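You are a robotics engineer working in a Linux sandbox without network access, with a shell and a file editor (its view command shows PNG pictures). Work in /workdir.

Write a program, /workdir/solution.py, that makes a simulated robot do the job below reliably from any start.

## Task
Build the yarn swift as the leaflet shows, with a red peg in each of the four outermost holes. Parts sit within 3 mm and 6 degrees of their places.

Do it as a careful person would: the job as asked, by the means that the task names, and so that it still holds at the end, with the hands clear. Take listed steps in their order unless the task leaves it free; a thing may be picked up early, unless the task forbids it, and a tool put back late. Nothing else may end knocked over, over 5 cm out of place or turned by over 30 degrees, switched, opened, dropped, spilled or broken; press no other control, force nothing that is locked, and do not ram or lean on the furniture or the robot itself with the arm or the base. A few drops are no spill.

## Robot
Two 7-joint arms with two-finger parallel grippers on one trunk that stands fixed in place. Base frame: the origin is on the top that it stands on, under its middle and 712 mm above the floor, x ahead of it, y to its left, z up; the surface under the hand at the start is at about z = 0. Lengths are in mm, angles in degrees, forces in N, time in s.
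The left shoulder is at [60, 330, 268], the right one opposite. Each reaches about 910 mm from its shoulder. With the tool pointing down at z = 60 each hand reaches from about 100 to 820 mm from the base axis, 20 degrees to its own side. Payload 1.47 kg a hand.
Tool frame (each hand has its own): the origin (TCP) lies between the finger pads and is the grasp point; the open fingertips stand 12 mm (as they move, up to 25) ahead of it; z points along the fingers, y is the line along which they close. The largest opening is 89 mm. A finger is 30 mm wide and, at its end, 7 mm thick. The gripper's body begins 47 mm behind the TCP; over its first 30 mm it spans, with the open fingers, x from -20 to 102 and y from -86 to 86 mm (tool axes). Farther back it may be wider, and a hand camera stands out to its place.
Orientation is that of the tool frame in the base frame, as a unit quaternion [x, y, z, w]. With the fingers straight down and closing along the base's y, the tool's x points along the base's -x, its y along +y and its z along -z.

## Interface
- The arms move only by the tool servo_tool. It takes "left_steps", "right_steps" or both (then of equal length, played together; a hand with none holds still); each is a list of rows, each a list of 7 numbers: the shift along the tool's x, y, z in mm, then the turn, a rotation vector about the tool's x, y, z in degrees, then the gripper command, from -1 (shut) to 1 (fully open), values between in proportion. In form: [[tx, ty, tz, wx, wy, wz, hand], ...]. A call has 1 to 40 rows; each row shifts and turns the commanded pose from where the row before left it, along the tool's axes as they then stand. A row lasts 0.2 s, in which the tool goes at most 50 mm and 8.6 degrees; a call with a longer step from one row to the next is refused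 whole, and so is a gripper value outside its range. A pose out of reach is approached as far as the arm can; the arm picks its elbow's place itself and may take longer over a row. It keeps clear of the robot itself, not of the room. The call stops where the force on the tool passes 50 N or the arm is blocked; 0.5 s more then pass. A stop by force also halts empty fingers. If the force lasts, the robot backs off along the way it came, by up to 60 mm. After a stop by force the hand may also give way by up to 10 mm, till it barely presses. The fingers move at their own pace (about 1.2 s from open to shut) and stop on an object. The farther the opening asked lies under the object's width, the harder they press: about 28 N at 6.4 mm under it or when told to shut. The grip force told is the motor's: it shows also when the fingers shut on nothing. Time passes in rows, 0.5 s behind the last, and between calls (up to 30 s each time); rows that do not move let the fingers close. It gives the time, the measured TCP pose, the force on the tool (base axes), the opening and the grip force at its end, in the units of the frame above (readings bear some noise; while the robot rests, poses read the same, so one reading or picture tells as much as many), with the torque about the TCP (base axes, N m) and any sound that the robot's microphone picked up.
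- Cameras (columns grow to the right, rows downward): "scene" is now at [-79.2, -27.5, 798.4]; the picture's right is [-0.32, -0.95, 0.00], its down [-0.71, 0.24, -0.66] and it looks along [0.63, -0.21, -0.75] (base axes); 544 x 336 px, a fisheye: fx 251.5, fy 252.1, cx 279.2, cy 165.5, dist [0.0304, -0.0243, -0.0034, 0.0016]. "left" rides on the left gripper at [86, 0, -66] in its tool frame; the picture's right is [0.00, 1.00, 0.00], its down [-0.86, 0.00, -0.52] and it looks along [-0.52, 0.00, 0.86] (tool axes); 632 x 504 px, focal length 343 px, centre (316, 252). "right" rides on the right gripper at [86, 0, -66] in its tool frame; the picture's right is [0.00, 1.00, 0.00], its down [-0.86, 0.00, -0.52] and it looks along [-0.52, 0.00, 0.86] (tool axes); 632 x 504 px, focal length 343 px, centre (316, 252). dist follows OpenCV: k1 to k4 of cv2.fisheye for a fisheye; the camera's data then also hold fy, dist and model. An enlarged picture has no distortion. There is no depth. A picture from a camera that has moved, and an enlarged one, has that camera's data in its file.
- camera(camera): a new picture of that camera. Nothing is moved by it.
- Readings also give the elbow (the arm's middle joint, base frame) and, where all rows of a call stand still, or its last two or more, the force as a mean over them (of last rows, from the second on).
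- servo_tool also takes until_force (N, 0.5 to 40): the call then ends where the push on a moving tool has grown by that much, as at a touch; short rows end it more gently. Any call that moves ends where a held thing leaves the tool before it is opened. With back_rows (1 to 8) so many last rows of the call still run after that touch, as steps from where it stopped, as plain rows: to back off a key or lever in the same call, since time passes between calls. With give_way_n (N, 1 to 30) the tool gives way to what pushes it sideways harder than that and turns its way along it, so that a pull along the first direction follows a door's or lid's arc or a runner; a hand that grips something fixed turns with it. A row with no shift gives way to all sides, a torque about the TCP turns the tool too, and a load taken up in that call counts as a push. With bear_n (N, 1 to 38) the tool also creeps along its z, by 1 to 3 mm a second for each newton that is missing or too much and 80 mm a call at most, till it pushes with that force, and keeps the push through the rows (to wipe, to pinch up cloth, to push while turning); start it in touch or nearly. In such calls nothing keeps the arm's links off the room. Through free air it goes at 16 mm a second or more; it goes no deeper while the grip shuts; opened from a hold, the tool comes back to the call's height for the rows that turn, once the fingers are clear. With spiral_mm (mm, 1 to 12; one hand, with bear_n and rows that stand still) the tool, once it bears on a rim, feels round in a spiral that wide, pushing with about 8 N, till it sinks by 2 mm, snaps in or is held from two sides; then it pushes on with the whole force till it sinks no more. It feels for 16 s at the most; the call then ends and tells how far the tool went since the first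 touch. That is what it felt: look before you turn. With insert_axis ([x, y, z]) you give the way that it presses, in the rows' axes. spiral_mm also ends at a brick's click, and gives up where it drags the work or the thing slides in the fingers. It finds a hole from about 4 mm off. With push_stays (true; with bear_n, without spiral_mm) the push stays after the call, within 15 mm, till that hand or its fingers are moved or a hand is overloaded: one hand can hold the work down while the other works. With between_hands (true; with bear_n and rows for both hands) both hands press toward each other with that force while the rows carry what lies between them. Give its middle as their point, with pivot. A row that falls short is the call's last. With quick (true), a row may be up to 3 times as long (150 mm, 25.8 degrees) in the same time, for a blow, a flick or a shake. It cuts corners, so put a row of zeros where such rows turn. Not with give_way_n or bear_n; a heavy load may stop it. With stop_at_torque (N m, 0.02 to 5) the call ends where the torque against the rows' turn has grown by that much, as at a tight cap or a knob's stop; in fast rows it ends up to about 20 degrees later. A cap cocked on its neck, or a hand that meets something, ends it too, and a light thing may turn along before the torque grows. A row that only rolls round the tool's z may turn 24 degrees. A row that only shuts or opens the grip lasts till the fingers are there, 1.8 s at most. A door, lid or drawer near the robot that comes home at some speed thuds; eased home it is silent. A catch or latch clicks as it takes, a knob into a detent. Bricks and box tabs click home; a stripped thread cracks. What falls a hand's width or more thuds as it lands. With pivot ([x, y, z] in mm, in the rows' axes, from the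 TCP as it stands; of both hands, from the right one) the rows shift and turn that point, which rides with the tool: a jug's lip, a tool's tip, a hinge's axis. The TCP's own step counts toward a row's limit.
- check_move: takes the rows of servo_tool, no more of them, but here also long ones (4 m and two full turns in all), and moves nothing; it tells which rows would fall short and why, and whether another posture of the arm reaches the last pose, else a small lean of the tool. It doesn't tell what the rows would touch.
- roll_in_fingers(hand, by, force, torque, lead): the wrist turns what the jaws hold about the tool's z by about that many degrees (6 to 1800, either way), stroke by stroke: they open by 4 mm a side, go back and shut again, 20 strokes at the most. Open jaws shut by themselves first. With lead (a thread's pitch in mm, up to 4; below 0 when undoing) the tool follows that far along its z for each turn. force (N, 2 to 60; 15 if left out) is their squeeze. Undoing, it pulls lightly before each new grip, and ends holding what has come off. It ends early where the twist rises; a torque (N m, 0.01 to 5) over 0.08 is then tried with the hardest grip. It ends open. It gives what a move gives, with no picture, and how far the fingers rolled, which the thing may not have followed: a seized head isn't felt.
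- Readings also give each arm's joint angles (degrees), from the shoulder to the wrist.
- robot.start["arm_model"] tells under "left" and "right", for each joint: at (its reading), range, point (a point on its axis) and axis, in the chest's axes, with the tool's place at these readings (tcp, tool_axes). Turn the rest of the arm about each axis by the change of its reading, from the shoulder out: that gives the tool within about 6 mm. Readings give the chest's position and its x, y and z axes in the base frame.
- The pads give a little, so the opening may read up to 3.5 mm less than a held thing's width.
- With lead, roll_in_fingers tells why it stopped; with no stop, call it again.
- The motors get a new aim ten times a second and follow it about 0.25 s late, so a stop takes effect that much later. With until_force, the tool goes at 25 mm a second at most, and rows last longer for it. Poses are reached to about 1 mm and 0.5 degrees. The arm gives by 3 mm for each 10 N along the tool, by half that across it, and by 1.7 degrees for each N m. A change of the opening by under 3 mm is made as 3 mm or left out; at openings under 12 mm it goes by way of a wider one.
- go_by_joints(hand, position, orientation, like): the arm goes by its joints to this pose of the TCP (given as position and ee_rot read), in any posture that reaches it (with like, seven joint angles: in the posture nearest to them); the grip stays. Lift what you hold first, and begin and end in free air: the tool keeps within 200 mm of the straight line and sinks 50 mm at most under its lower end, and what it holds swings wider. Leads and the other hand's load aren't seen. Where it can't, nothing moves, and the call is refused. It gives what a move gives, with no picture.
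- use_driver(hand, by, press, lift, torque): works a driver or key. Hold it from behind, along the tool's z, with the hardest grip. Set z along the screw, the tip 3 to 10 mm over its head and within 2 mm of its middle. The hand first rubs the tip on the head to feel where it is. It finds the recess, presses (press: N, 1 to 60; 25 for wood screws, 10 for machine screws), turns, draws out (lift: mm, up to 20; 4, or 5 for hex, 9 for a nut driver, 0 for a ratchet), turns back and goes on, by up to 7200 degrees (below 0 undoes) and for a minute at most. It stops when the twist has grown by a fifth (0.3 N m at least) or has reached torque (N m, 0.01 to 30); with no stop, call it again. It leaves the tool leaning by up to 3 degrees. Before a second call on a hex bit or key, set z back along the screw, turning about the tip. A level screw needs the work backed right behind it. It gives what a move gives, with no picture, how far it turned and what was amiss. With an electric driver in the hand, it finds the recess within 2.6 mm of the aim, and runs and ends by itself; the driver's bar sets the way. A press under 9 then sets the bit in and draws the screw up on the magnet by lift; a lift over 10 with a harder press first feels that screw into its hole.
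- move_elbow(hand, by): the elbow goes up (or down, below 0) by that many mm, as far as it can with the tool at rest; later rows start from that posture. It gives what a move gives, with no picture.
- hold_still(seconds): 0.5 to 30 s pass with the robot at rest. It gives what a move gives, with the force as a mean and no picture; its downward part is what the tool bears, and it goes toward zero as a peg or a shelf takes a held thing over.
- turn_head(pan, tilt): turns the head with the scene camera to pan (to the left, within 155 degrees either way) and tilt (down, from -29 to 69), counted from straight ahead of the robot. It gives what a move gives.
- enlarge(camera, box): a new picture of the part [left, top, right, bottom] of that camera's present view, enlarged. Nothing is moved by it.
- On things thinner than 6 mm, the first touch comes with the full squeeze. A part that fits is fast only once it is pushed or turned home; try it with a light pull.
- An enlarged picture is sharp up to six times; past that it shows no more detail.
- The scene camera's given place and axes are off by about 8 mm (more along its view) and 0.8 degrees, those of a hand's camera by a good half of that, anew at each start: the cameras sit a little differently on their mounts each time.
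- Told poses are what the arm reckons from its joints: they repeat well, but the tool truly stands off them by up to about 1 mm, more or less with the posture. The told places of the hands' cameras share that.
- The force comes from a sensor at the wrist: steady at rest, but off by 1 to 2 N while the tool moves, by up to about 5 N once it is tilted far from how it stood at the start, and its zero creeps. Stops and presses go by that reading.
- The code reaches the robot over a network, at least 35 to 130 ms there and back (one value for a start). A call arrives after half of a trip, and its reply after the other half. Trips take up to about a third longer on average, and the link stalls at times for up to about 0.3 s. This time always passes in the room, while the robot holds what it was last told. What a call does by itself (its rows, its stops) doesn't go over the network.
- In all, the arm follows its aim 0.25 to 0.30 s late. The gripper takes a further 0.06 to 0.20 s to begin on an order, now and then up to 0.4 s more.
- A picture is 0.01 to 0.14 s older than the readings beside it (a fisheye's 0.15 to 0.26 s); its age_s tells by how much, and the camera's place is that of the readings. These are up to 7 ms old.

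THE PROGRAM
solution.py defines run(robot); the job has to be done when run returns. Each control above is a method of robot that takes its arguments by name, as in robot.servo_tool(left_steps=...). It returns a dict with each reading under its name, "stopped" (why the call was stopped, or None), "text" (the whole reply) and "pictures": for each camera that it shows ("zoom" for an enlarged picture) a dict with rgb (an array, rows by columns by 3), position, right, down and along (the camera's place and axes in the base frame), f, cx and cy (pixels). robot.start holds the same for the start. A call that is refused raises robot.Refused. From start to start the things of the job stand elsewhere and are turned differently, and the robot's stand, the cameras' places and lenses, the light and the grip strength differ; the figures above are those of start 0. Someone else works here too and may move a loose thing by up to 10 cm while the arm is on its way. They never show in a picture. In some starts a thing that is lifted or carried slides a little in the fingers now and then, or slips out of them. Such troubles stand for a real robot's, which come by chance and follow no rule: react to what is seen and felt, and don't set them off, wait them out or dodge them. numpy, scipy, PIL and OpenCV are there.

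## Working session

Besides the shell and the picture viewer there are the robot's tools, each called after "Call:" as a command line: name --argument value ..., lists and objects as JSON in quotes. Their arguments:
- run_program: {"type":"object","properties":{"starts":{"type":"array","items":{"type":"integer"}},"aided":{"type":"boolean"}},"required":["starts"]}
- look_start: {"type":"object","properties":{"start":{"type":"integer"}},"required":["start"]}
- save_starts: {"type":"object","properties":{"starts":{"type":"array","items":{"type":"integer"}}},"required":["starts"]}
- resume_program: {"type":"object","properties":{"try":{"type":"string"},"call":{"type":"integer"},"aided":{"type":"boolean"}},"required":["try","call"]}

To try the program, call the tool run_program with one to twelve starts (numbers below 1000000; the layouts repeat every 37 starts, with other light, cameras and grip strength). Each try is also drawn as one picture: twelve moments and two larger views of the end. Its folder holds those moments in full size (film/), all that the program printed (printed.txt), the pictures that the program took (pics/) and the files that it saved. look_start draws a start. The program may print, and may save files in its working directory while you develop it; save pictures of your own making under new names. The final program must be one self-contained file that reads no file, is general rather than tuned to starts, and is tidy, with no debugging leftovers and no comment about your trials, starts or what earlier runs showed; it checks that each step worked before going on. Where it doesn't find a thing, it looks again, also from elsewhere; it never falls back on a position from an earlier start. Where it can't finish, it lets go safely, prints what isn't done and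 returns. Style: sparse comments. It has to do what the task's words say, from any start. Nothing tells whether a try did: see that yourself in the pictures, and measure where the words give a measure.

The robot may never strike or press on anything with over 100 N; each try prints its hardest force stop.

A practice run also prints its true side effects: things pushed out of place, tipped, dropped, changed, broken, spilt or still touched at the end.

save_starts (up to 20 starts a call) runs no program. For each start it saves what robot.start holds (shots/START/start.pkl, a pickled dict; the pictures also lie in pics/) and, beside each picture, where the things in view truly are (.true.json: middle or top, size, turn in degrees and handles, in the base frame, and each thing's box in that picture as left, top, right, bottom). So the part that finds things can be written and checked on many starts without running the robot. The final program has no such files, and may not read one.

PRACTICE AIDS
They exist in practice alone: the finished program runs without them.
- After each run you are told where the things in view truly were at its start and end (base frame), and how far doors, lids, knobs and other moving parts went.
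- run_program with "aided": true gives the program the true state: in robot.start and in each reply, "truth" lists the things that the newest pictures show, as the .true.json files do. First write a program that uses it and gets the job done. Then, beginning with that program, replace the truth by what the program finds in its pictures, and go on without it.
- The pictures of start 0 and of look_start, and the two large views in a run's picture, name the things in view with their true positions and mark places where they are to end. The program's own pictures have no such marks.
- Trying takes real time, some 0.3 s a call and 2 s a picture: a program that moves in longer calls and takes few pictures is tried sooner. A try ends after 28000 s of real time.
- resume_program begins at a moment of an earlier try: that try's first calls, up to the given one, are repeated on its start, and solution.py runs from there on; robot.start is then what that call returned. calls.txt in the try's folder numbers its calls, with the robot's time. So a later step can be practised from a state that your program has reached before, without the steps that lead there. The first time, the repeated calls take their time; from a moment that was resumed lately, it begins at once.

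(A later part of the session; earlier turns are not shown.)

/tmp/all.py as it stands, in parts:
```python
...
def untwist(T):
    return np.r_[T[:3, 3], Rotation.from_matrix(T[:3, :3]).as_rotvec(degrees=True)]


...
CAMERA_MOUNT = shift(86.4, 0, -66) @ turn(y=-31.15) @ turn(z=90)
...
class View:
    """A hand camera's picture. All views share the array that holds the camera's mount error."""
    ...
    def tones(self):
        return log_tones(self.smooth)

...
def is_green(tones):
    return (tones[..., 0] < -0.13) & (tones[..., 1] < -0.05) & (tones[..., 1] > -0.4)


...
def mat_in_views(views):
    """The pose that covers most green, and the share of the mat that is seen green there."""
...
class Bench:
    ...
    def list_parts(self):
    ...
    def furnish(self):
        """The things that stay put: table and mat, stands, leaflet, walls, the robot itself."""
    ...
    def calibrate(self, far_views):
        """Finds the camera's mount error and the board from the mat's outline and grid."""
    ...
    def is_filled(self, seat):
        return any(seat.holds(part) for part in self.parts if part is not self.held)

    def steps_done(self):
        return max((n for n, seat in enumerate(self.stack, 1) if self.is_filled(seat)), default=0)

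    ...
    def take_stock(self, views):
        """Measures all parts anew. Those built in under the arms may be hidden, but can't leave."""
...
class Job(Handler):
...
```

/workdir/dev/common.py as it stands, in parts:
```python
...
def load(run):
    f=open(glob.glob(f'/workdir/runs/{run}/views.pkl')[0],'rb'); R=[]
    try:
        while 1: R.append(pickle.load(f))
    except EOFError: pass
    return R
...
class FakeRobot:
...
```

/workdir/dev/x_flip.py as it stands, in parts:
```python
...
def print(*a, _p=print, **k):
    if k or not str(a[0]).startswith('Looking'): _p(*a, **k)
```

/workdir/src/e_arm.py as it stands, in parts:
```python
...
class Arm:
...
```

```bash
cd /workdir && cat runs/078_start151/printed.txt && cat dev/common.py && ls runs/078_start151 && ls runs/078_start151/pics | tail -5
```

```text
Looking again: stopped in row 9 (right hand): the held thing left the tool; the commanded pose is now the measured one
Looking again: there is no way for the peg
Taking the arms off again to get at a peg
Taking the arms off again to get at a peg
Looking again: the fingers met something above the peg
Looking again: the cross foot lies the other way up
Not done: spindle, collar, plain arm, teal arm, peg, peg, peg, peg.
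import glob,pickle,sys,time,os
src=''.join(open(f).read() for f in sorted(glob.glob('/workdir/src/[a-y]_*.py')))
open('/tmp/all.py','w').write(src)
exec(compile(src,'/tmp/all.py','exec'))
def note(*a): print(*a)
np.set_printoptions(precision=2,suppress=True,linewidth=170)
def overlay(view,items,scale=2,crop=None):
    im=cv2.resize(view.rgb,None,fx=scale,fy=scale,interpolation=cv2.INTER_CUBIC)
    for it in items:
        shape,pose=it[:2]; others=it[2] if len(it)>2 else ()
        _,px,_,_=view.outline(shape,pose,others)
        for u in px:
            cv2.circle(im,tuple(int(round(v*16)) for v in ((u+.5)*scale-.5)),14,(255,0,255),-1,cv2.LINE_AA,4)
    if crop is not None: im=im[int(crop[1]*scale):int(crop[3]*scale),int(crop[0]*scale):int(crop[2]*scale)]
    return im
def save(ims,name='/workdir/pics/a.png',cols=2):
    h=max(i.shape[0] for i in ims);w=max(i.shape[1] for i in ims)
    M=np.zeros((h*((len(ims)+cols-1)//cols),w*cols,3),'u1')
    for k,i in enumerate(ims): M[k//cols*h:k//cols*h+i.shape[0],k%cols*w:k%cols*w+i.shape[1]]=i
    cv2.imwrite(name,M[...,::-1])
SHAPES={'cross foot':CROSS_FOOT,'collar':COLLAR,'plain arm':PLAIN_ARM,'teal arm':TEAL_ARM,'peg':PEG,'spindle':SPINDLE,'bottom foot':BOTTOM_FOOT}
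def moved(a, b): return np.r_[b[:3, 3] - a[:3, 3], untwist(b @ inv(a))[3:]]
def truth(*a): return ''
def load(run):
    f=open(glob.glob(f'/workdir/runs/{run}/views.pkl')[0],'rb'); R=[]
    try:
        while 1: R.append(pickle.load(f))
    except EOFError: pass
    return R
def mkview(r,mount=None):
    v=View(dict(r['pic'],rgb=cv2.imdecode(r['png'],1)),r['mount'] if mount is None else mount,r['tool'][:3,3],r['opening']); v.id=r['id']; return v
class FakeRobot:
    start=pickle.load(open('/workdir/shots/1/start.pkl','rb'))
    class Refused(Exception): pass
    def check_move(s,**k): return dict(text='every row is in reach')
def mkjob(r):
    rob=FakeRobot(); j=Job(rob); rd=dict(r['readings']); j.arm=Arm(rob,r['arm'],rd); j.idle=Arm(rob,'left' if r['arm']=='right' else 'right',rd)
    j.arm.mount_error[:]=r['mount']; j.board=r['board']; j.tint=r['tint']; j.furnish()
    if hasattr(j,'list_parts'): j.list_parts()
    else: j.parts=[Part(n,SHAPES[n]) for n,_ in r['parts']]
    for p,(n,P) in zip(j.parts,r['parts']): p.pose=P
    if r['held'] is not None: j.held=j.parts[r['held']]; j.in_hand=r['in_hand']
    return j
import collections
def why(j,f):
    """run f and tally which solid blocked which caller"""
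    global is_clear
    old=is_clear; C=collections.Counter(); od=Solid.distance; last=[0]
    def dist(s,p): last[0]=s; return od(s,p)
    def spy(*a):
        ok=old(*a)
        if not ok:
            fr=sys._getframe(1); s=last[0]
            C[(fr.f_code.co_name,fr.f_lineno,str(s.pose[:3,3].round()),str(s.half.round()))]+=1
        return ok
    is_clear=spy; Solid.distance=dist; t=time.time(); r=f(); is_clear=old; Solid.distance=od
    for k,n in C.most_common(int(os.environ.get("N",6))): print('   ',n,*k)
    print('    %.1fs'%(time.time()-t),flush=True); return r
calls.txt
film
film.png
pics
printed.txt
solution.py
996_zoom.png
998_right.json
998_right.png
999_zoom.json
999_zoom.png
```

```bash
cd /workdir && head -c 1500 runs/078_start151/calls.txt; echo; tail -3 runs/078_start151/calls.txt | cut -c1-300; wc -l runs/078_start151/calls.txt; cat dev/pp.py; cat dev/callno.py; python dev/pp.py 078_start151 1030 1110 | head -70; cat runs/078_start151/pics/998_right.json
```

```text
1 1.3 s turn_head
2 2.4 s hold_still
3 2.5 s camera
4 9.7 s servo_tool
5 11.1 s servo_tool
6 11.9 s servo_tool
7 12.0 s check_move
8 18.6 s servo_tool
9 18.6 s camera
10 18.7 s check_move
11 21.5 s servo_tool
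12 21.6 s camera
13 21.6 s check_move
14 24.2 s servo_tool
15 24.3 s camera
16 24.4 s check_move
17 27.2 s servo_tool
18 27.2 s camera
19 27.6 s check_move
20 32.8 s servo_tool
21 32.9 s camera
22 32.9 s check_move
23 37.9 s servo_tool
24 39.1 s move_elbow
25 39.2 s camera
26 39.3 s check_move
27 44.3 s servo_tool
28 44.3 s camera
29 63.5 s check_move
30 64.9 s servo_tool
31 65.0 s check_move
32 73.6 s servo_tool
33 74.4 s servo_tool
34 74.4 s camera
35 74.5 s enlarge
36 77.4 s servo_tool
37 77.4 s camera
38 77.5 s enlarge
39 80.5 s servo_tool
40 81.9 s servo_tool
41 83.8 s servo_tool
42 83.8 s camera
43 83.9 s enlarge
44 84.1 s check_move
45 91.5 s servo_tool
46 91.6 s camera
47 91.7 s enlarge
48 94.4 s servo_tool
49 94.5 s camera
50 94.5 s enlarge
51 96.5 s servo_tool
52 96.5 s camera
53 96.6 s enlarge
54 100.6 s servo_tool
55 100.6 s camera
56 100.7 s enlarge
57 101.8 s servo_tool
58 103.8 s servo_tool
59 103.9 s camera
60 104.0 s enlarge
61 105.4 s move_elbow
62 106.0 s check_move
63 107.2 s servo_tool
64 107.3 s check_move
65 111.1 s servo_tool
66 111.2 s camera
67 111.2 s enlarge
68 114.1 s servo_tool
69 114.1 s camera
70 114.2 s enlarge
71 117.2 s servo_tool
72 119.0 s servo_tool
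73 121.2 s servo_tool
74 121.2 s camera
75 121.3 s enlarge
76 121.5 s check_move
77 1
1340 1714.8 s servo_tool
1341 1714.9 s camera
1342 1715.0 s enlarge
1342 runs/078_start151/calls.txt
import json,glob,os,sys
d='runs/'+sys.argv[1]; a=int(sys.argv[2]); b=int(sys.argv[3])
out=[]
fs=glob.glob(d+'/pics/*_right.json')+glob.glob(d+'/pics/*_left.json')
for f in sorted(fs, key=lambda f:int(os.path.basename(f).split('_')[0])):
    n=int(os.path.basename(f).split('_')[0]); j=json.load(open(f))
    if a<=n<=b: out.append('%d:%s'%(n,','.join('%d'%v for v in j['position'])))
print(' '.join(out))
import glob,os,sys
d='runs/'+sys.argv[1]
pics=sorted(int(os.path.basename(f).split('_')[0]) for f in glob.glob(d+'/pics/*.json') if not os.path.basename(f).startswith('000'))
calls=[l.split() for l in open(d+'/calls.txt') if l.split()[3] in('camera','enlarge')]
print(len(pics),len(calls))
for a in sys.argv[2:]: print(a,calls[pics.index(int(a))])
1032:368,-255,164 1040:467,-19,394 1043:466,-240,397 1046:467,-461,395 1049:467,-681,396 1054:340,-230,175 1057:356,-231,140 1062:372,-229,148 1066:64,-51,138 1070:64,-50,113 1073:64,-51,110 1076:64,-50,110 1079:65,-50,108 1083:65,-50,168 1089:467,11,394 1092:467,-229,395 1095:466,-471,395 1098:467,-711,396
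{"position": [427.2, 66.2, 91.0], "right": [0.0009, -1.0, -0.0018], "down": [-0.7876, -0.0018, 0.6162], "along": [-0.6162, 0.0008, -0.7876], "f": 342.8, "cx": 316.0, "cy": 252.0, "age_s": 0.02}
```

```bash
cd /workdir && cat src/c_vision.py && cat src/b_shapes.py | sed -n 95,170p
```

```text
# ---------------------------------------------------------------- measuring in pictures

RANDOM = np.random.default_rng(0)
CAMERA_MOUNT = shift(86.4, 0, -66) @ turn(y=-31.15) @ turn(z=90)


def finger_reach(opening):
    """How far the fingertips stand ahead of the TCP."""
    return np.sqrt(55.0 ** 2 - (opening / 2 - 9) ** 2) - 30


def finger_solids(opening):
    tip, y = finger_reach(opening), opening / 2
    solids = []
    for s in (-1, 1):
        solids += [box((-15, 15), (s * y, s * (y + 6.5)), (tip - 42, tip)),
                   box((-9, 9), (s * (y + 5), s * (y + 14)), (tip - 40, tip - 7)),
                   box((-14, 14), (s * (y + 1), s * (y + 19)), (-47, tip - 37))]
    return solids


def log_tones(rgb):
    """Per pixel log(R/G), log(B/G) and log(G)."""
    r, g, b = cv2.split(np.log(rgb + 8))
    return cv2.merge([r - g, b - g, g])


class View:
    """A hand camera's picture. All views share the array that holds the camera's mount error."""

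    def __init__(self, picture, mount_error, tcp, opening):
        self.rgb = np.asarray(picture["rgb"], np.uint8)
        self.mount_error, self.opening = mount_error, opening
        axes = np.column_stack([picture[k] for k in ("right", "down", "along")])
        self.tool = frame(Rotation.from_matrix(axes @ CAMERA_MOUNT[:3, :3].T).as_matrix(), tcp)
        self.f = picture["f"]
        self.centre = np.array([picture["cx"], picture["cy"]]) - 0.5
        self.size = np.array(self.rgb.shape[1::-1])

    @property
    def pose(self):
        return self.tool @ CAMERA_MOUNT @ twist(self.mount_error)

    @cached_property
    def smooth(self):
        return cv2.GaussianBlur(self.rgb.astype(np.float32), (0, 0), 0.7)

    @cached_property
    def tones(self):
        return log_tones(self.smooth)

    def project(self, points):
        q = apply(inv(self.pose), points)
        return q[..., :2] / np.maximum(q[..., 2:], 1.0) * self.f + self.centre

    def inside(self, pixels, border=3):
        return ((pixels > border) & (pixels < self.size - 1 - border)).all(-1)

    def sees(self, points, others=()):
        seen = self.inside(self.project(points))
        eye, tool = self.pose[:3, 3], self.tool
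        for solid in finger_solids(self.opening):
            seen[seen] = ~solid.moved(tool).hides(points[seen], eye, 1.0)
        for solid in others:
            seen[seen] = ~solid.hides(points[seen], eye, -0.5)
        return seen

    def outline(self, shape, pose, others=()):
        """A shape's visible edge points, their pixels, their normals, and which run lengthwise."""
        points, tangents = shape.outline(apply(inv(pose), self.pose[:3, 3]))
        seen = self.sees(apply(pose, points), others)
        points, tangents = points[seen], tangents[seen]
        pixels = self.project(apply(pose, points))
        along = unit(self.project(apply(pose, points + 0.1 * tangents)) - pixels)
        return points, pixels, along[:, ::-1] * (1, -1), np.abs(tangents @ shape.axis) > 0.99

    def scale(self, points):
        """Pixels per mm."""
        return self.f / norm(points - self.pose[:3, 3])

    def edges_across(self, pixels, normals, reach, bright=False):
        """The best edges within reach along each normal: their offsets and merits from 0 to 1."""
        if not len(pixels):
            return np.zeros((2, 0, 4))
        limit = min(np.ceil(reach.max()), 90) + 2.5
        steps = np.arange(-limit, limit + 0.1, 0.5)
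        sideways = normals[:, ::-1] * (1, -1)
        lanes = np.array([
            cv2.remap(self.smooth, np.float32((pixels + side * sideways)[:, None]
                                              + steps[:, None] * normals[:, None]),
                      None, cv2.INTER_CUBIC, borderMode=cv2.BORDER_REPLICATE)
            for side in (-1.5, 0, 1.5)])
        profile = lanes.mean(0)
        if bright:
            grey = profile.sum(2)
            strength = grey[:, 4:-4] - np.maximum(grey[:, :-8], grey[:, 8:]) * 0.6 \
                - np.minimum(grey[:, :-8], grey[:, 8:]) * 0.4
        else:
            strength = norm(profile[:, 5:-3] - profile[:, 3:-5])
        steps = steps[5:-5]
        a, b, c = strength[:, :-2], strength[:, 1:-1], strength[:, 2:]
        askew = norm(lanes[0] - lanes[2])[:, 5:-5]
        merit = b ** 2 / (b ** 2 + (0.7 * askew) ** 2 + 4 * np.abs(b) + 25)
        merit *= (b >= a) & (b > c) & (b > 2) & (np.abs(steps) <= reach[:, None])
        best = np.arange(len(pixels))[:, None], np.argsort(-merit, 1)[:, :4]
        a, b, c = a[best], b[best], c[best]
        fine = 0.25 * (a - c) / np.minimum(a - 2 * b + c, -1e-6)
        return steps[best[1]] + np.clip(fine, -0.5, 0.5), merit[best]


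def adjust(layout, sigma, reaches):
    """The parameters x that bring most model edges onto edges in the pictures.

    layout(x) lists (view, shape, pose, solids that may hide it); sigma is the spread expected
    of each parameter, 0 for a fixed one; each round looks for edges within its reach in mm.
    """
    free = np.flatnonzero(sigma)
    x, sigma = np.zeros(len(sigma)), np.array(sigma, float)[free]
    for reach in reaches:
        samples, edges = [], []
        for view, shape, pose, others in layout(x):
            points, pixels, normals, _ = view.outline(shape, pose, others)
            scale = view.scale(apply(pose, points))
            samples.append((points, normals))
            edges.append((*view.edges_across(pixels, normals, reach * scale + 2, shape.bright),
                          scale))
        offsets, merits, scale = map(np.concatenate, zip(*edges))

        def across(at):
            return np.concatenate([
                (view.project(apply(pose, points)) * normals).sum(1)
                for (view, _, pose, _), (points, normals) in zip(layout(at), samples)])

        J = (np.stack([across(x + 0.01 * np.eye(len(x))[i]) for i in free]) - across(x)).T / 0.01
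        steps = RANDOM.normal(0, sigma * reach / reaches[0], (60 if reach > 1.5 else 1, len(free)))
        steps[0] = 0
        for blur in np.geomspace(reach / 3, max(0.1, reach / 20), 7):
            width = 0.5 + blur * scale
            misses = (offsets - (steps @ J.T)[..., None]) / width[:, None]
            pull = merits * np.exp(-0.5 * np.minimum(misses ** 2, 30))
            targets = offsets[np.arange(len(J)), pull.argmax(-1)]
            weights = 0.3 * pull.max(-1) / width ** 2
            normal = (J.T * weights[:, None]) @ J + np.diag(sigma ** -2)
            wanted = (weights * targets) @ J - x[free] / sigma ** 2
            steps = np.linalg.solve(normal, wanted[..., None])[..., 0]
        scores = pull.max(-1).sum(1) - 0.5 * norm((x[free] + steps) / sigma) ** 2
        x[free] += steps[scores.argmax()]
    layout(x)
    return x


def support(sights):
    """From 0 to 1: how far the pictures bear out the edges, both lengthwise and across."""
    hits, counts = np.zeros(2), np.zeros(2)
    for view, shape, pose, others in sights:
        points, pixels, normals, lengthwise = view.outline(shape, pose, others)
        slack = 1.1 + 0.25 * view.scale(apply(pose, points))
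        merits = view.edges_across(pixels, normals, slack, shape.bright)[1][:, 0]
        hits += np.bincount(lengthwise, np.clip(merits * 4 - 0.7, 0, 1), 2)
        counts += np.bincount(lengthwise, minlength=2)
    overall = hits.sum() / (counts.sum() + 10)
    return float(np.min((hits + 15 * overall) / (counts + 15)))


def fit(items, views, pivot, sigma, reaches=(6, 3, 1, 1)):
    """Moves items (shape, pose, solids that may hide it) as one. Returns support and motion."""
    def motion(x):
        return pivot @ twist(x) @ inv(pivot)

    def layout(x):
        return [(view, shape, motion(x) @ pose, others)
                for view in views for shape, pose, others in items]

    x = adjust(layout, sigma, reaches)
    return support(layout(x)), motion(x)
        self.edges = np.array(rims)
        self.flanks = np.array([(*(a + (b - a) * s / norm(b - a)), *normal)
                                for a, b, normal in zip(self.profile, self.profile[1:], normals[1:])
                                for s in spread(0, norm(b - a), 2.0) if normal[0] > 0.1])
        facets = [apply(turn(z=a), [(radius, 0, height), Z, (0.966, 0.259, 0), (0.966, -0.259, 0)])
                  for radius, height, _, _ in self.flanks[1::4] for a in range(0, 360, 30)]
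        ends = self.edges[np.abs(self.edges[:, 0, 2]) > 0.85 * z.max()]
        self.probes = np.vstack([facets, ends[::2]])
        self.core = (np.array([e[0] for e in ring_edge(0 * Z, 14, Z, 6)]) if bore
                     else np.outer(np.linspace(-0.85, 0.85, 6) * z.max(), Z))
        self.rests = [(np.eye(4), z.max()), (turn(y=90), r.max())]

    def outline(self, eye):
        faces = facing(self.edges, eye)
        sharp = np.einsum("ni,ni->n", self.edges[:, 2], self.edges[:, 3])
        crease = (sharp < 0.6) | (sharp > 0.9999)
        rims = self.edges[(faces.max(1) > 0) & ((faces.min(1) < 0) | crease)]
        r, z, nr, nz = self.flanks.T
        cosine = (r - nz * (eye[2] - z) / nr) / max(norm(eye[:2]), 1e-6)
        seen = np.abs(cosine) < 1
        points, tangents = [rims[:, 0]], [rims[:, 1]]
        for side in (-1, 1):
            a = np.arctan2(eye[1], eye[0]) + side * np.arccos(np.clip(cosine, -1, 1))
            points.append(np.stack([r * np.cos(a), r * np.sin(a), z], 1)[seen])
            tangents.append(np.stack([-nz * np.cos(a), -nz * np.sin(a), nr], 1)[seen])
        points, tangents = np.vstack(points), np.vstack(tangents)
        ray = points[:, None] + unit(eye - points)[:, None] * np.arange(1.5, 100, 2)[:, None]
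        limit = np.interp(ray[..., 2], self.profile[:, 1], self.profile[:, 0], -1, -1)
        free = (norm(ray[..., :2]) > limit - 0.2).all(1)
        return points[free], tangents[free]


class Lines(Shape):
    """Fixed edges, or painted lines if bright."""

    def __init__(self, edges, bright=False):
        self.edges, self.bright = np.array(edges), bright

    def outline(self, eye):
        edges = self.edges[facing(self.edges, eye).max(1) > 0.05]
        return edges[:, 0], edges[:, 1]


def rectangle(x, y, half_x, half_y, z, pitch):
    corners = [(x + a * half_x, y + b * half_y, z) for a, b in ((1, 1), (1, -1), (-1, -1), (-1, 1))]
    return [e for i in range(4) for e in line_edge(corners[i - 1], corners[i], Z, Z, pitch)]


PEG_HOLES, PEG_SHOULDER = (105, 135, 165), -31
ARM_HEIGHT = 43  # over the middle of the feet
LAP_PLAY = 1.4  # how far one arm turns before it takes the other along
TEAL_ROCK = 1.9  # how far the same play lets an end of the teal arm rest above or below level
BOTTOM_FOOT = Bar("brown", (220, 40, 24), 1, 13.3)
CROSS_FOOT = Bar("brown", (220, 40, 24), -1, 13.3)
PLAIN_ARM = Bar("beech", (360, 32, 18), 1, 13.4, PEG_HOLES)
TEAL_ARM = Bar("teal", (360, 32, 18), -1, 13.4, PEG_HOLES)
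COLLAR = Turned("cream", [(19, -11), (20, -10), (20, 10), (19, 11)],
                [post(0, 0, 20, (-11, 11))], bore=13)
SPINDLE = Turned("steel", [(4.1, -44), (6, -41), (6, 34.3), (3.8, 44)], [post(0, 0, 6, (-44, 44))])
PEG = Turned("red", [(3.5, -46), (4.95, -43.5), (4.95, -31), (10, -31), (10, -26.5), (7.5, -17),
                     (7.5, 26), (11, 34.5), (10.7, 41), (4.2, 46)],
             [post(0, 0, 5, (-46, -31)), post(0, 0, 10, (-31, -22)), post(0, 0, 7.5, (-22, 30)),
              post(0, 0, 11, (30, 46))])
PINS = (SPINDLE, PEG)
THREADED = (COLLAR, PLAIN_ARM, TEAL_ARM)  # these go over the spindle

MAT_TOP = 6.0
MAT_EDGE = Lines(rectangle(0, 0, 140, 380, MAT_TOP, 6))
MAT_GRID = Lines([((x + d, y, MAT_TOP), X, Z, Z) for x in range(-120, 120, 20)
                  for y in range(-360, 361, 20) for d in (7, 13)] +
                 [((x, y + d, MAT_TOP), Y, Z, Z) for x in range(-120, 121, 20)
                  for y in range(-360, 360, 20) for d in (7, 13)], bright=True)
JIG = shift(20, 0, 18) @ turn(z=90)
SPINDLE_STAND = shift(-10, 300, 50)
PEG_STANDS = [shift(x, y, 53) for y in (-230, -315) for x in (-10, 80)]
```

```bash
cd /workdir && python - <<'E'
import cv2,numpy as np,glob
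d='runs/078_start151/pics/'
ns=[1043,1046,1054,1092,1095,1083]
ims=[cv2.putText(cv2.imread(d+f'{n}_right.png'),str(n),(5,25),0,0.8,(0,0,255),2) for n in ns]
cv2.imwrite('pics/a.png',np.vstack([np.hstack(ims[:3]),np.hstack(ims[3:])]))
E
python dev/pp.py 078_start151 1098 1400; sed -n 1,201p src/e_arm.py | grep -n "def " 
```

```text
1098:467,-711,396 1143:289,-175,185 1146:288,-176,148 1153:466,-19,395 1156:468,-240,394 1159:466,-462,396 1163:467,-681,395 1166:350,-296,266 1170:341,-416,265 1174:462,-469,265 1178:406,-578,266 1191:465,-712,396 1194:465,-471,396 1197:466,-230,397 1200:467,9,395 1204:188,154,395 1207:209,-52,395 1210:287,-269,396 1213:334,-542,396 1216:341,-790,396 1219:403,-64,263 1224:464,-170,266 1229:342,85,397 1232:332,-166,395 1235:268,-436,395 1238:203,-646,395 1241:186,-854,396 1244:353,-292,264 1248:342,-414,265 1252:349,-282,265 1256:342,-404,265 1260:351,-294,266 1264:340,-415,266 1269:468,8,397 1272:468,-230,396 1275:467,-470,395 1278:467,-711,395 1314:340,-790,396 1317:334,-542,395 1320:286,-269,394 1323:210,-52,397 1326:189,155,395 1335:341,85,396 1338:330,-166,395 1341:268,-436,395 1344:203,-645,395 1347:187,-854,395 1350:351,-290,264 1354:344,-413,265 1358:464,-540,266 1362:395,-639,265 1366:352,-294,265 1370:342,-417,265 1374:352,-295,266 1379:341,-416,265 1386:467,-21,396 1389:467,-240,396 1392:467,-460,395 1395:466,-682,395 1398:351,-292,266
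17:def hand_points(opening):
24:def hand_solids(pose, opening):
29:def tool_pose(point, yaw, pitch=0.0):
34:def lifted(pose, height):
38:def column(pose, height):
42:def backed(pick, distance):
48:def is_clear(poses, points, solids, margin):
64:    def __init__(self, robot, name, readings):
72:    def pose(self):
77:    def opening(self):
81:    def joints(self):
84:    def to_polar(self, pose):
92:    def from_polar(self, q):
95:        def turns(*vector):
104:    def strain(self, pose):
113:    def sweep(self, start, end, bulge=0.0, lag=0.0):
123:    def row(self, step):
126:    def can_follow(self, *paths):
137:    def play(self, rows, **options):
146:    def move(self, poses, stride=45.0, touch=None, **options):
167:    def set_fingers(self, opening):
172:    def shut(self, width):
177:    def raise_elbow(self):
180:    def unwind(self, azimuth, radius, height):
189:    def view(self, picture):
192:    def look(self):
196:    def zoom(self, view, point, radius):
```

View /workdir/pics/a.png

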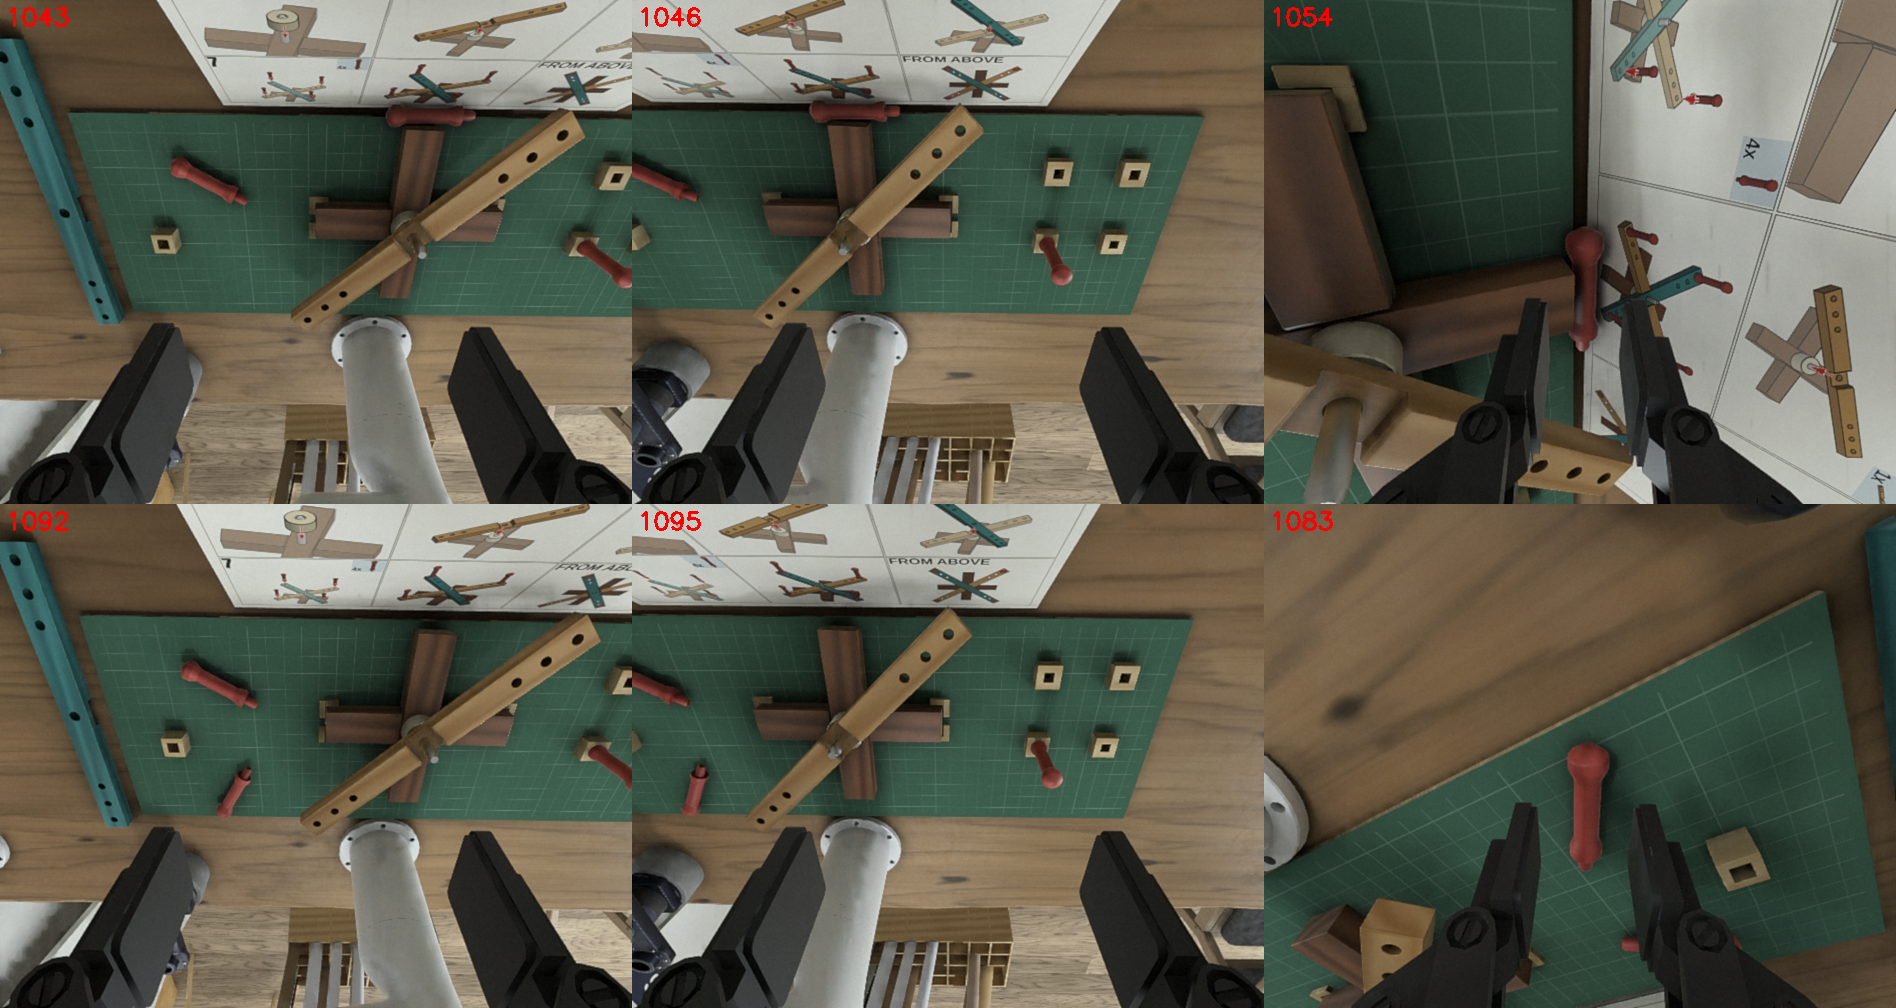

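```bash
cd /workdir && sed -n 60,72p src/e_arm.py && sed -n 186,201p src/e_arm.py && python dev/pp.py 078_start151 0 60 && cat > dev/replay151.py <<'E'
exec(open('/workdir/dev/common.py').read())
import json
D='/workdir/runs/078_start151/pics/'
rob=FakeRobot(); j=Job(rob); rd=dict(rob.start)
j.arm=Arm(rob,'right',rd); j.idle=Arm(rob,'left',rd)
def V(n):
    p=json.load(open(D+'%03d_right.json'%n)); p['rgb']=cv2.imread(D+'%03d_right.png'%n)[...,::-1].copy()
    axes=np.column_stack([p[k] for k in ('right','down','along')]); R=axes@CAMERA_MOUNT[:3,:3].T
    v=View(p,j.arm.mount_error,np.array(p['position'])-R@CAMERA_MOUNT[:3,3],88.7); v.id=n; return v
N=sorted(int(os.path.basename(f).split('_')[0]) for f in glob.glob(D+'*_right.json'))[1:]
far=[V(n) for n in N[:4]]; near=iter([V(n) for n in N[4:7]])
j.board,share=mat_in_views(far); j.furnish()
j.go=lambda e: True; j.arm.raise_elbow=lambda:0; j.arm.look=lambda: next(near)
print(j.calibrate(far))
j.tint=np.median(np.vstack([v.tones[is_green(v.tones)] for v in far]),0)
pickle.dump((j.board,j.arm.mount_error,j.tint),open('/tmp/cal151.pkl','wb'))
E
timeout 500 python dev/replay151.py
```

```text
    return True


class Arm:
    def __init__(self, robot, name, readings):
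        self.robot, self.name, self.readings = robot, name, readings
        shoulder = np.add(readings["chest position"], robot.start["arm_model"][name]["point"][0])
        self.base = shoulder * (1, 1, 0)
        self.mount_error = np.zeros(6)
        self.grip_command = 1.0

    @property
    def pose(self):
                orientation=Rotation.from_matrix(pose[:3, :3]).as_quat().tolist(),
                like=[float(azimuth), -15, 0, 115, 0, 80, 0]))

    def view(self, picture):
        return View(picture, self.mount_error, self.pose[:3, 3], self.opening)

    def look(self):
        self.readings.update(self.robot.camera(camera=self.name))
        return self.view(self.readings["pictures"][self.name])

    def zoom(self, view, point, radius):
        """An enlarged view of what lies within the radius of a point."""
        half = np.clip(view.f * radius / norm(point - view.pose[:3, 3]), 45, 240)
        centre = np.clip(view.project(point), half, view.size - half)
        corners = [int(v) for v in (*(centre - half), *(centre + half))]
        return self.view(self.robot.enlarge(camera=self.name, box=corners)["pictures"]["zoom"])
0:-17,-730,328 0:377,-7,406 11:479,-671,395 14:477,-448,396 18:480,-231,396 21:478,-9,397 25:266,-220,266 30:392,-365,266 34:250,-483,266 42:383,106,179 45:376,104,141 51:372,103,133 56:414,-350,153 59:414,-350,126
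cal [-1.44 -0.87 -2.82  0.09 -0.17 -0.68 -0.38  4.9   0.    0.    0.    0.96] [ 265.49 -351.17    0.      0.      0.     -0.04] [0.74 0.75 0.69] [0.88 0.84 0.69] 0.67
True
```

```bash
cd /workdir && python dev/pp.py 078_start151 600 1040 | tr ' ' '\n' | grep -E ',39[3-8]$' | tr '\n' ' ' && cat > dev/replay151b.py <<'E'
exec(open('/workdir/dev/replay151.py').read().split('N=sorted')[0])
j.board,m,j.tint=pickle.load(open('/tmp/cal151.pkl','rb')); j.arm.mount_error[:]=m; j.furnish(); j.list_parts()
j.go=lambda e: False
for part,seat in zip(j.parts[1:5],j.stack): part.pose=seat.pose
for p in j.parts[5:]: p.pose=None
j.parts=j.parts[:5]
for ns in ((1040,1043,1046,1049),(1089,1092,1095,1098),(1153,1156,1159,1163)):
    j.take_stock([V(n) for n in ns])
    print('done',j.steps_done(),[j.is_filled(s) for s in j.stack[:4]])
    for p in j.parts: print('   ',p.name,None if p.pose is None else untwist(p.pose))
E
echo; timeout 550 python dev/replay151b.py
```

```text
632:468,-710,394 635:465,-470,395 638:468,-231,396 641:467,9,395 645:188,153,394 648:210,-52,395 651:286,-270,396 654:334,-541,395 657:340,-789,394 662:185,-853,395 665:203,-645,395 668:269,-436,396 671:331,-167,396 674:340,84,395 678:467,-101,395 681:467,-267,396 684:467,-434,395 687:467,-601,395 776:466,-680,396 779:466,-461,396 782:467,-241,395 785:467,-20,396 819:468,-22,395 822:467,-240,396 825:467,-461,396 828:468,-680,395 936:465,-680,396 939:467,-461,396 942:467,-241,395 945:466,-21,396 949:467,9,394 952:465,-231,396 955:467,-471,397 958:469,-710,395 1014:466,-22,396 1017:466,-240,396 1020:467,-461,396 1023:468,-680,395 1040:467,-19,394 
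board 0.77 [ 0.11  0.01  0.    0.    0.   -0.02]
locate bottom foot [1040, 1043, 1046, 1049] 1 0.79 [ 0.91  0.7  -0.36 -0.16  0.19 -0.27] 
locate cross foot [1040, 1043, 1046, 1049] 1 0.85 [ 0.82  0.68 -0.28  0.2  -0.   -1.15] 
locate spindle [1040, 1043, 1046, 1049] 1 0.69 [ 1.55  2.28  0.    1.43 -0.67 -0.  ] 
locate collar [1040, 1043, 1046, 1049] 1 0.74 [ 0.56  0.99 -0.53 -0.07 -0.25  0.  ] 
locate plain arm [1040, 1043, 1046, 1049] 1 0.89 [ 0.95  1.23 -0.18 -0.16  0.02 -0.84] 
done 4 [True, True, True, True]
    bottom foot [ 286.51 -350.47   17.64    0.02    0.27   89.68]
    cross foot [ 286.42 -350.49   17.72   -0.01   -0.31  178.79]
    spindle [ 287.15 -348.89   54.      0.59   -1.65   89.94]
    collar [ 286.16 -350.19   40.47   -0.25   -0.14   89.94]
    plain arm [ 286.54 -349.95   60.82   -0.05    0.2   134.1 ]
board 0.76 [-0.06  0.31  0.    0.    0.    0.01]
locate bottom foot [1089, 1092, 1095, 1098] 1 0.79 [-0.03 -0.21  0.04  0.16  0.14 -0.04] 
locate cross foot [1089, 1092, 1095, 1098] 1 0.85 [ 0.12 -0.01  0.21  0.1  -0.06 -0.01] 
locate spindle [1089, 1092, 1095, 1098] 1 0.60 [-0.87 -0.16 -0.37  0.18  0.74  0.02] 
locate collar [1089, 1092, 1095, 1098] 1 0.88 [ 0.05 -0.05  0.04  0.68 -0.44  0.  ] 
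locate plain arm [1089, 1092, 1095, 1098] 1 0.89 [ 0.11 -0.03  0.19 -0.03  0.15 -0.02] 
done 4 [True, True, True, True]
    bottom foot [ 286.42 -350.37   17.68    0.26    0.26   89.65]
    cross foot [ 286.48 -350.19   17.93   -0.1    -0.47  178.8 ]
    spindle [ 286.22 -348.75   53.63    1.32   -1.21   89.96]
    collar [ 286.16 -349.93   40.51   -0.06   -1.02   89.96]
    plain arm [ 286.6  -349.67   61.01    0.12    0.31  134.09]
board 0.77 [-0.02 -0.22  0.    0.    0.   -0.01]
locate bottom foot [1153, 1156, 1159, 1163] 1 0.77 [-0.04  0.13 -0.05  0.01 -0.03 -0.03] 
locate cross foot [1153, 1156, 1159, 1163] 1 0.84 [-0.11  0.   -0.09 -0.18  0.   -0.  ] 
locate spindle [1153, 1156, 1159, 1163] 1 0.67 [ 0.51 -0.39 -0.44 -0.29 -0.84 -0.02] 
locate collar [1153, 1156, 1159, 1163] 1 0.83 [-0.05  0.04 -0.06  0.03 -0.14 -0.  ] 
locate plain arm [1153, 1156, 1159, 1163] 1 0.89 [-0.12  0.08 -0.25  0.14 -0.14  0.  ] 
done 4 [True, True, True, True]
    bottom foot [ 286.37 -350.47   17.63    0.24    0.23   89.61]
    cross foot [ 286.35 -350.42   17.84   -0.09   -0.19  178.78]
    spindle [ 286.71 -349.36   53.19    0.43   -1.65   89.94]
    collar [ 286.09 -350.11   40.45   -0.14   -1.15   89.94]
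    plain arm [ 286.45 -349.81   60.76    0.02    0.08  134.08]
```

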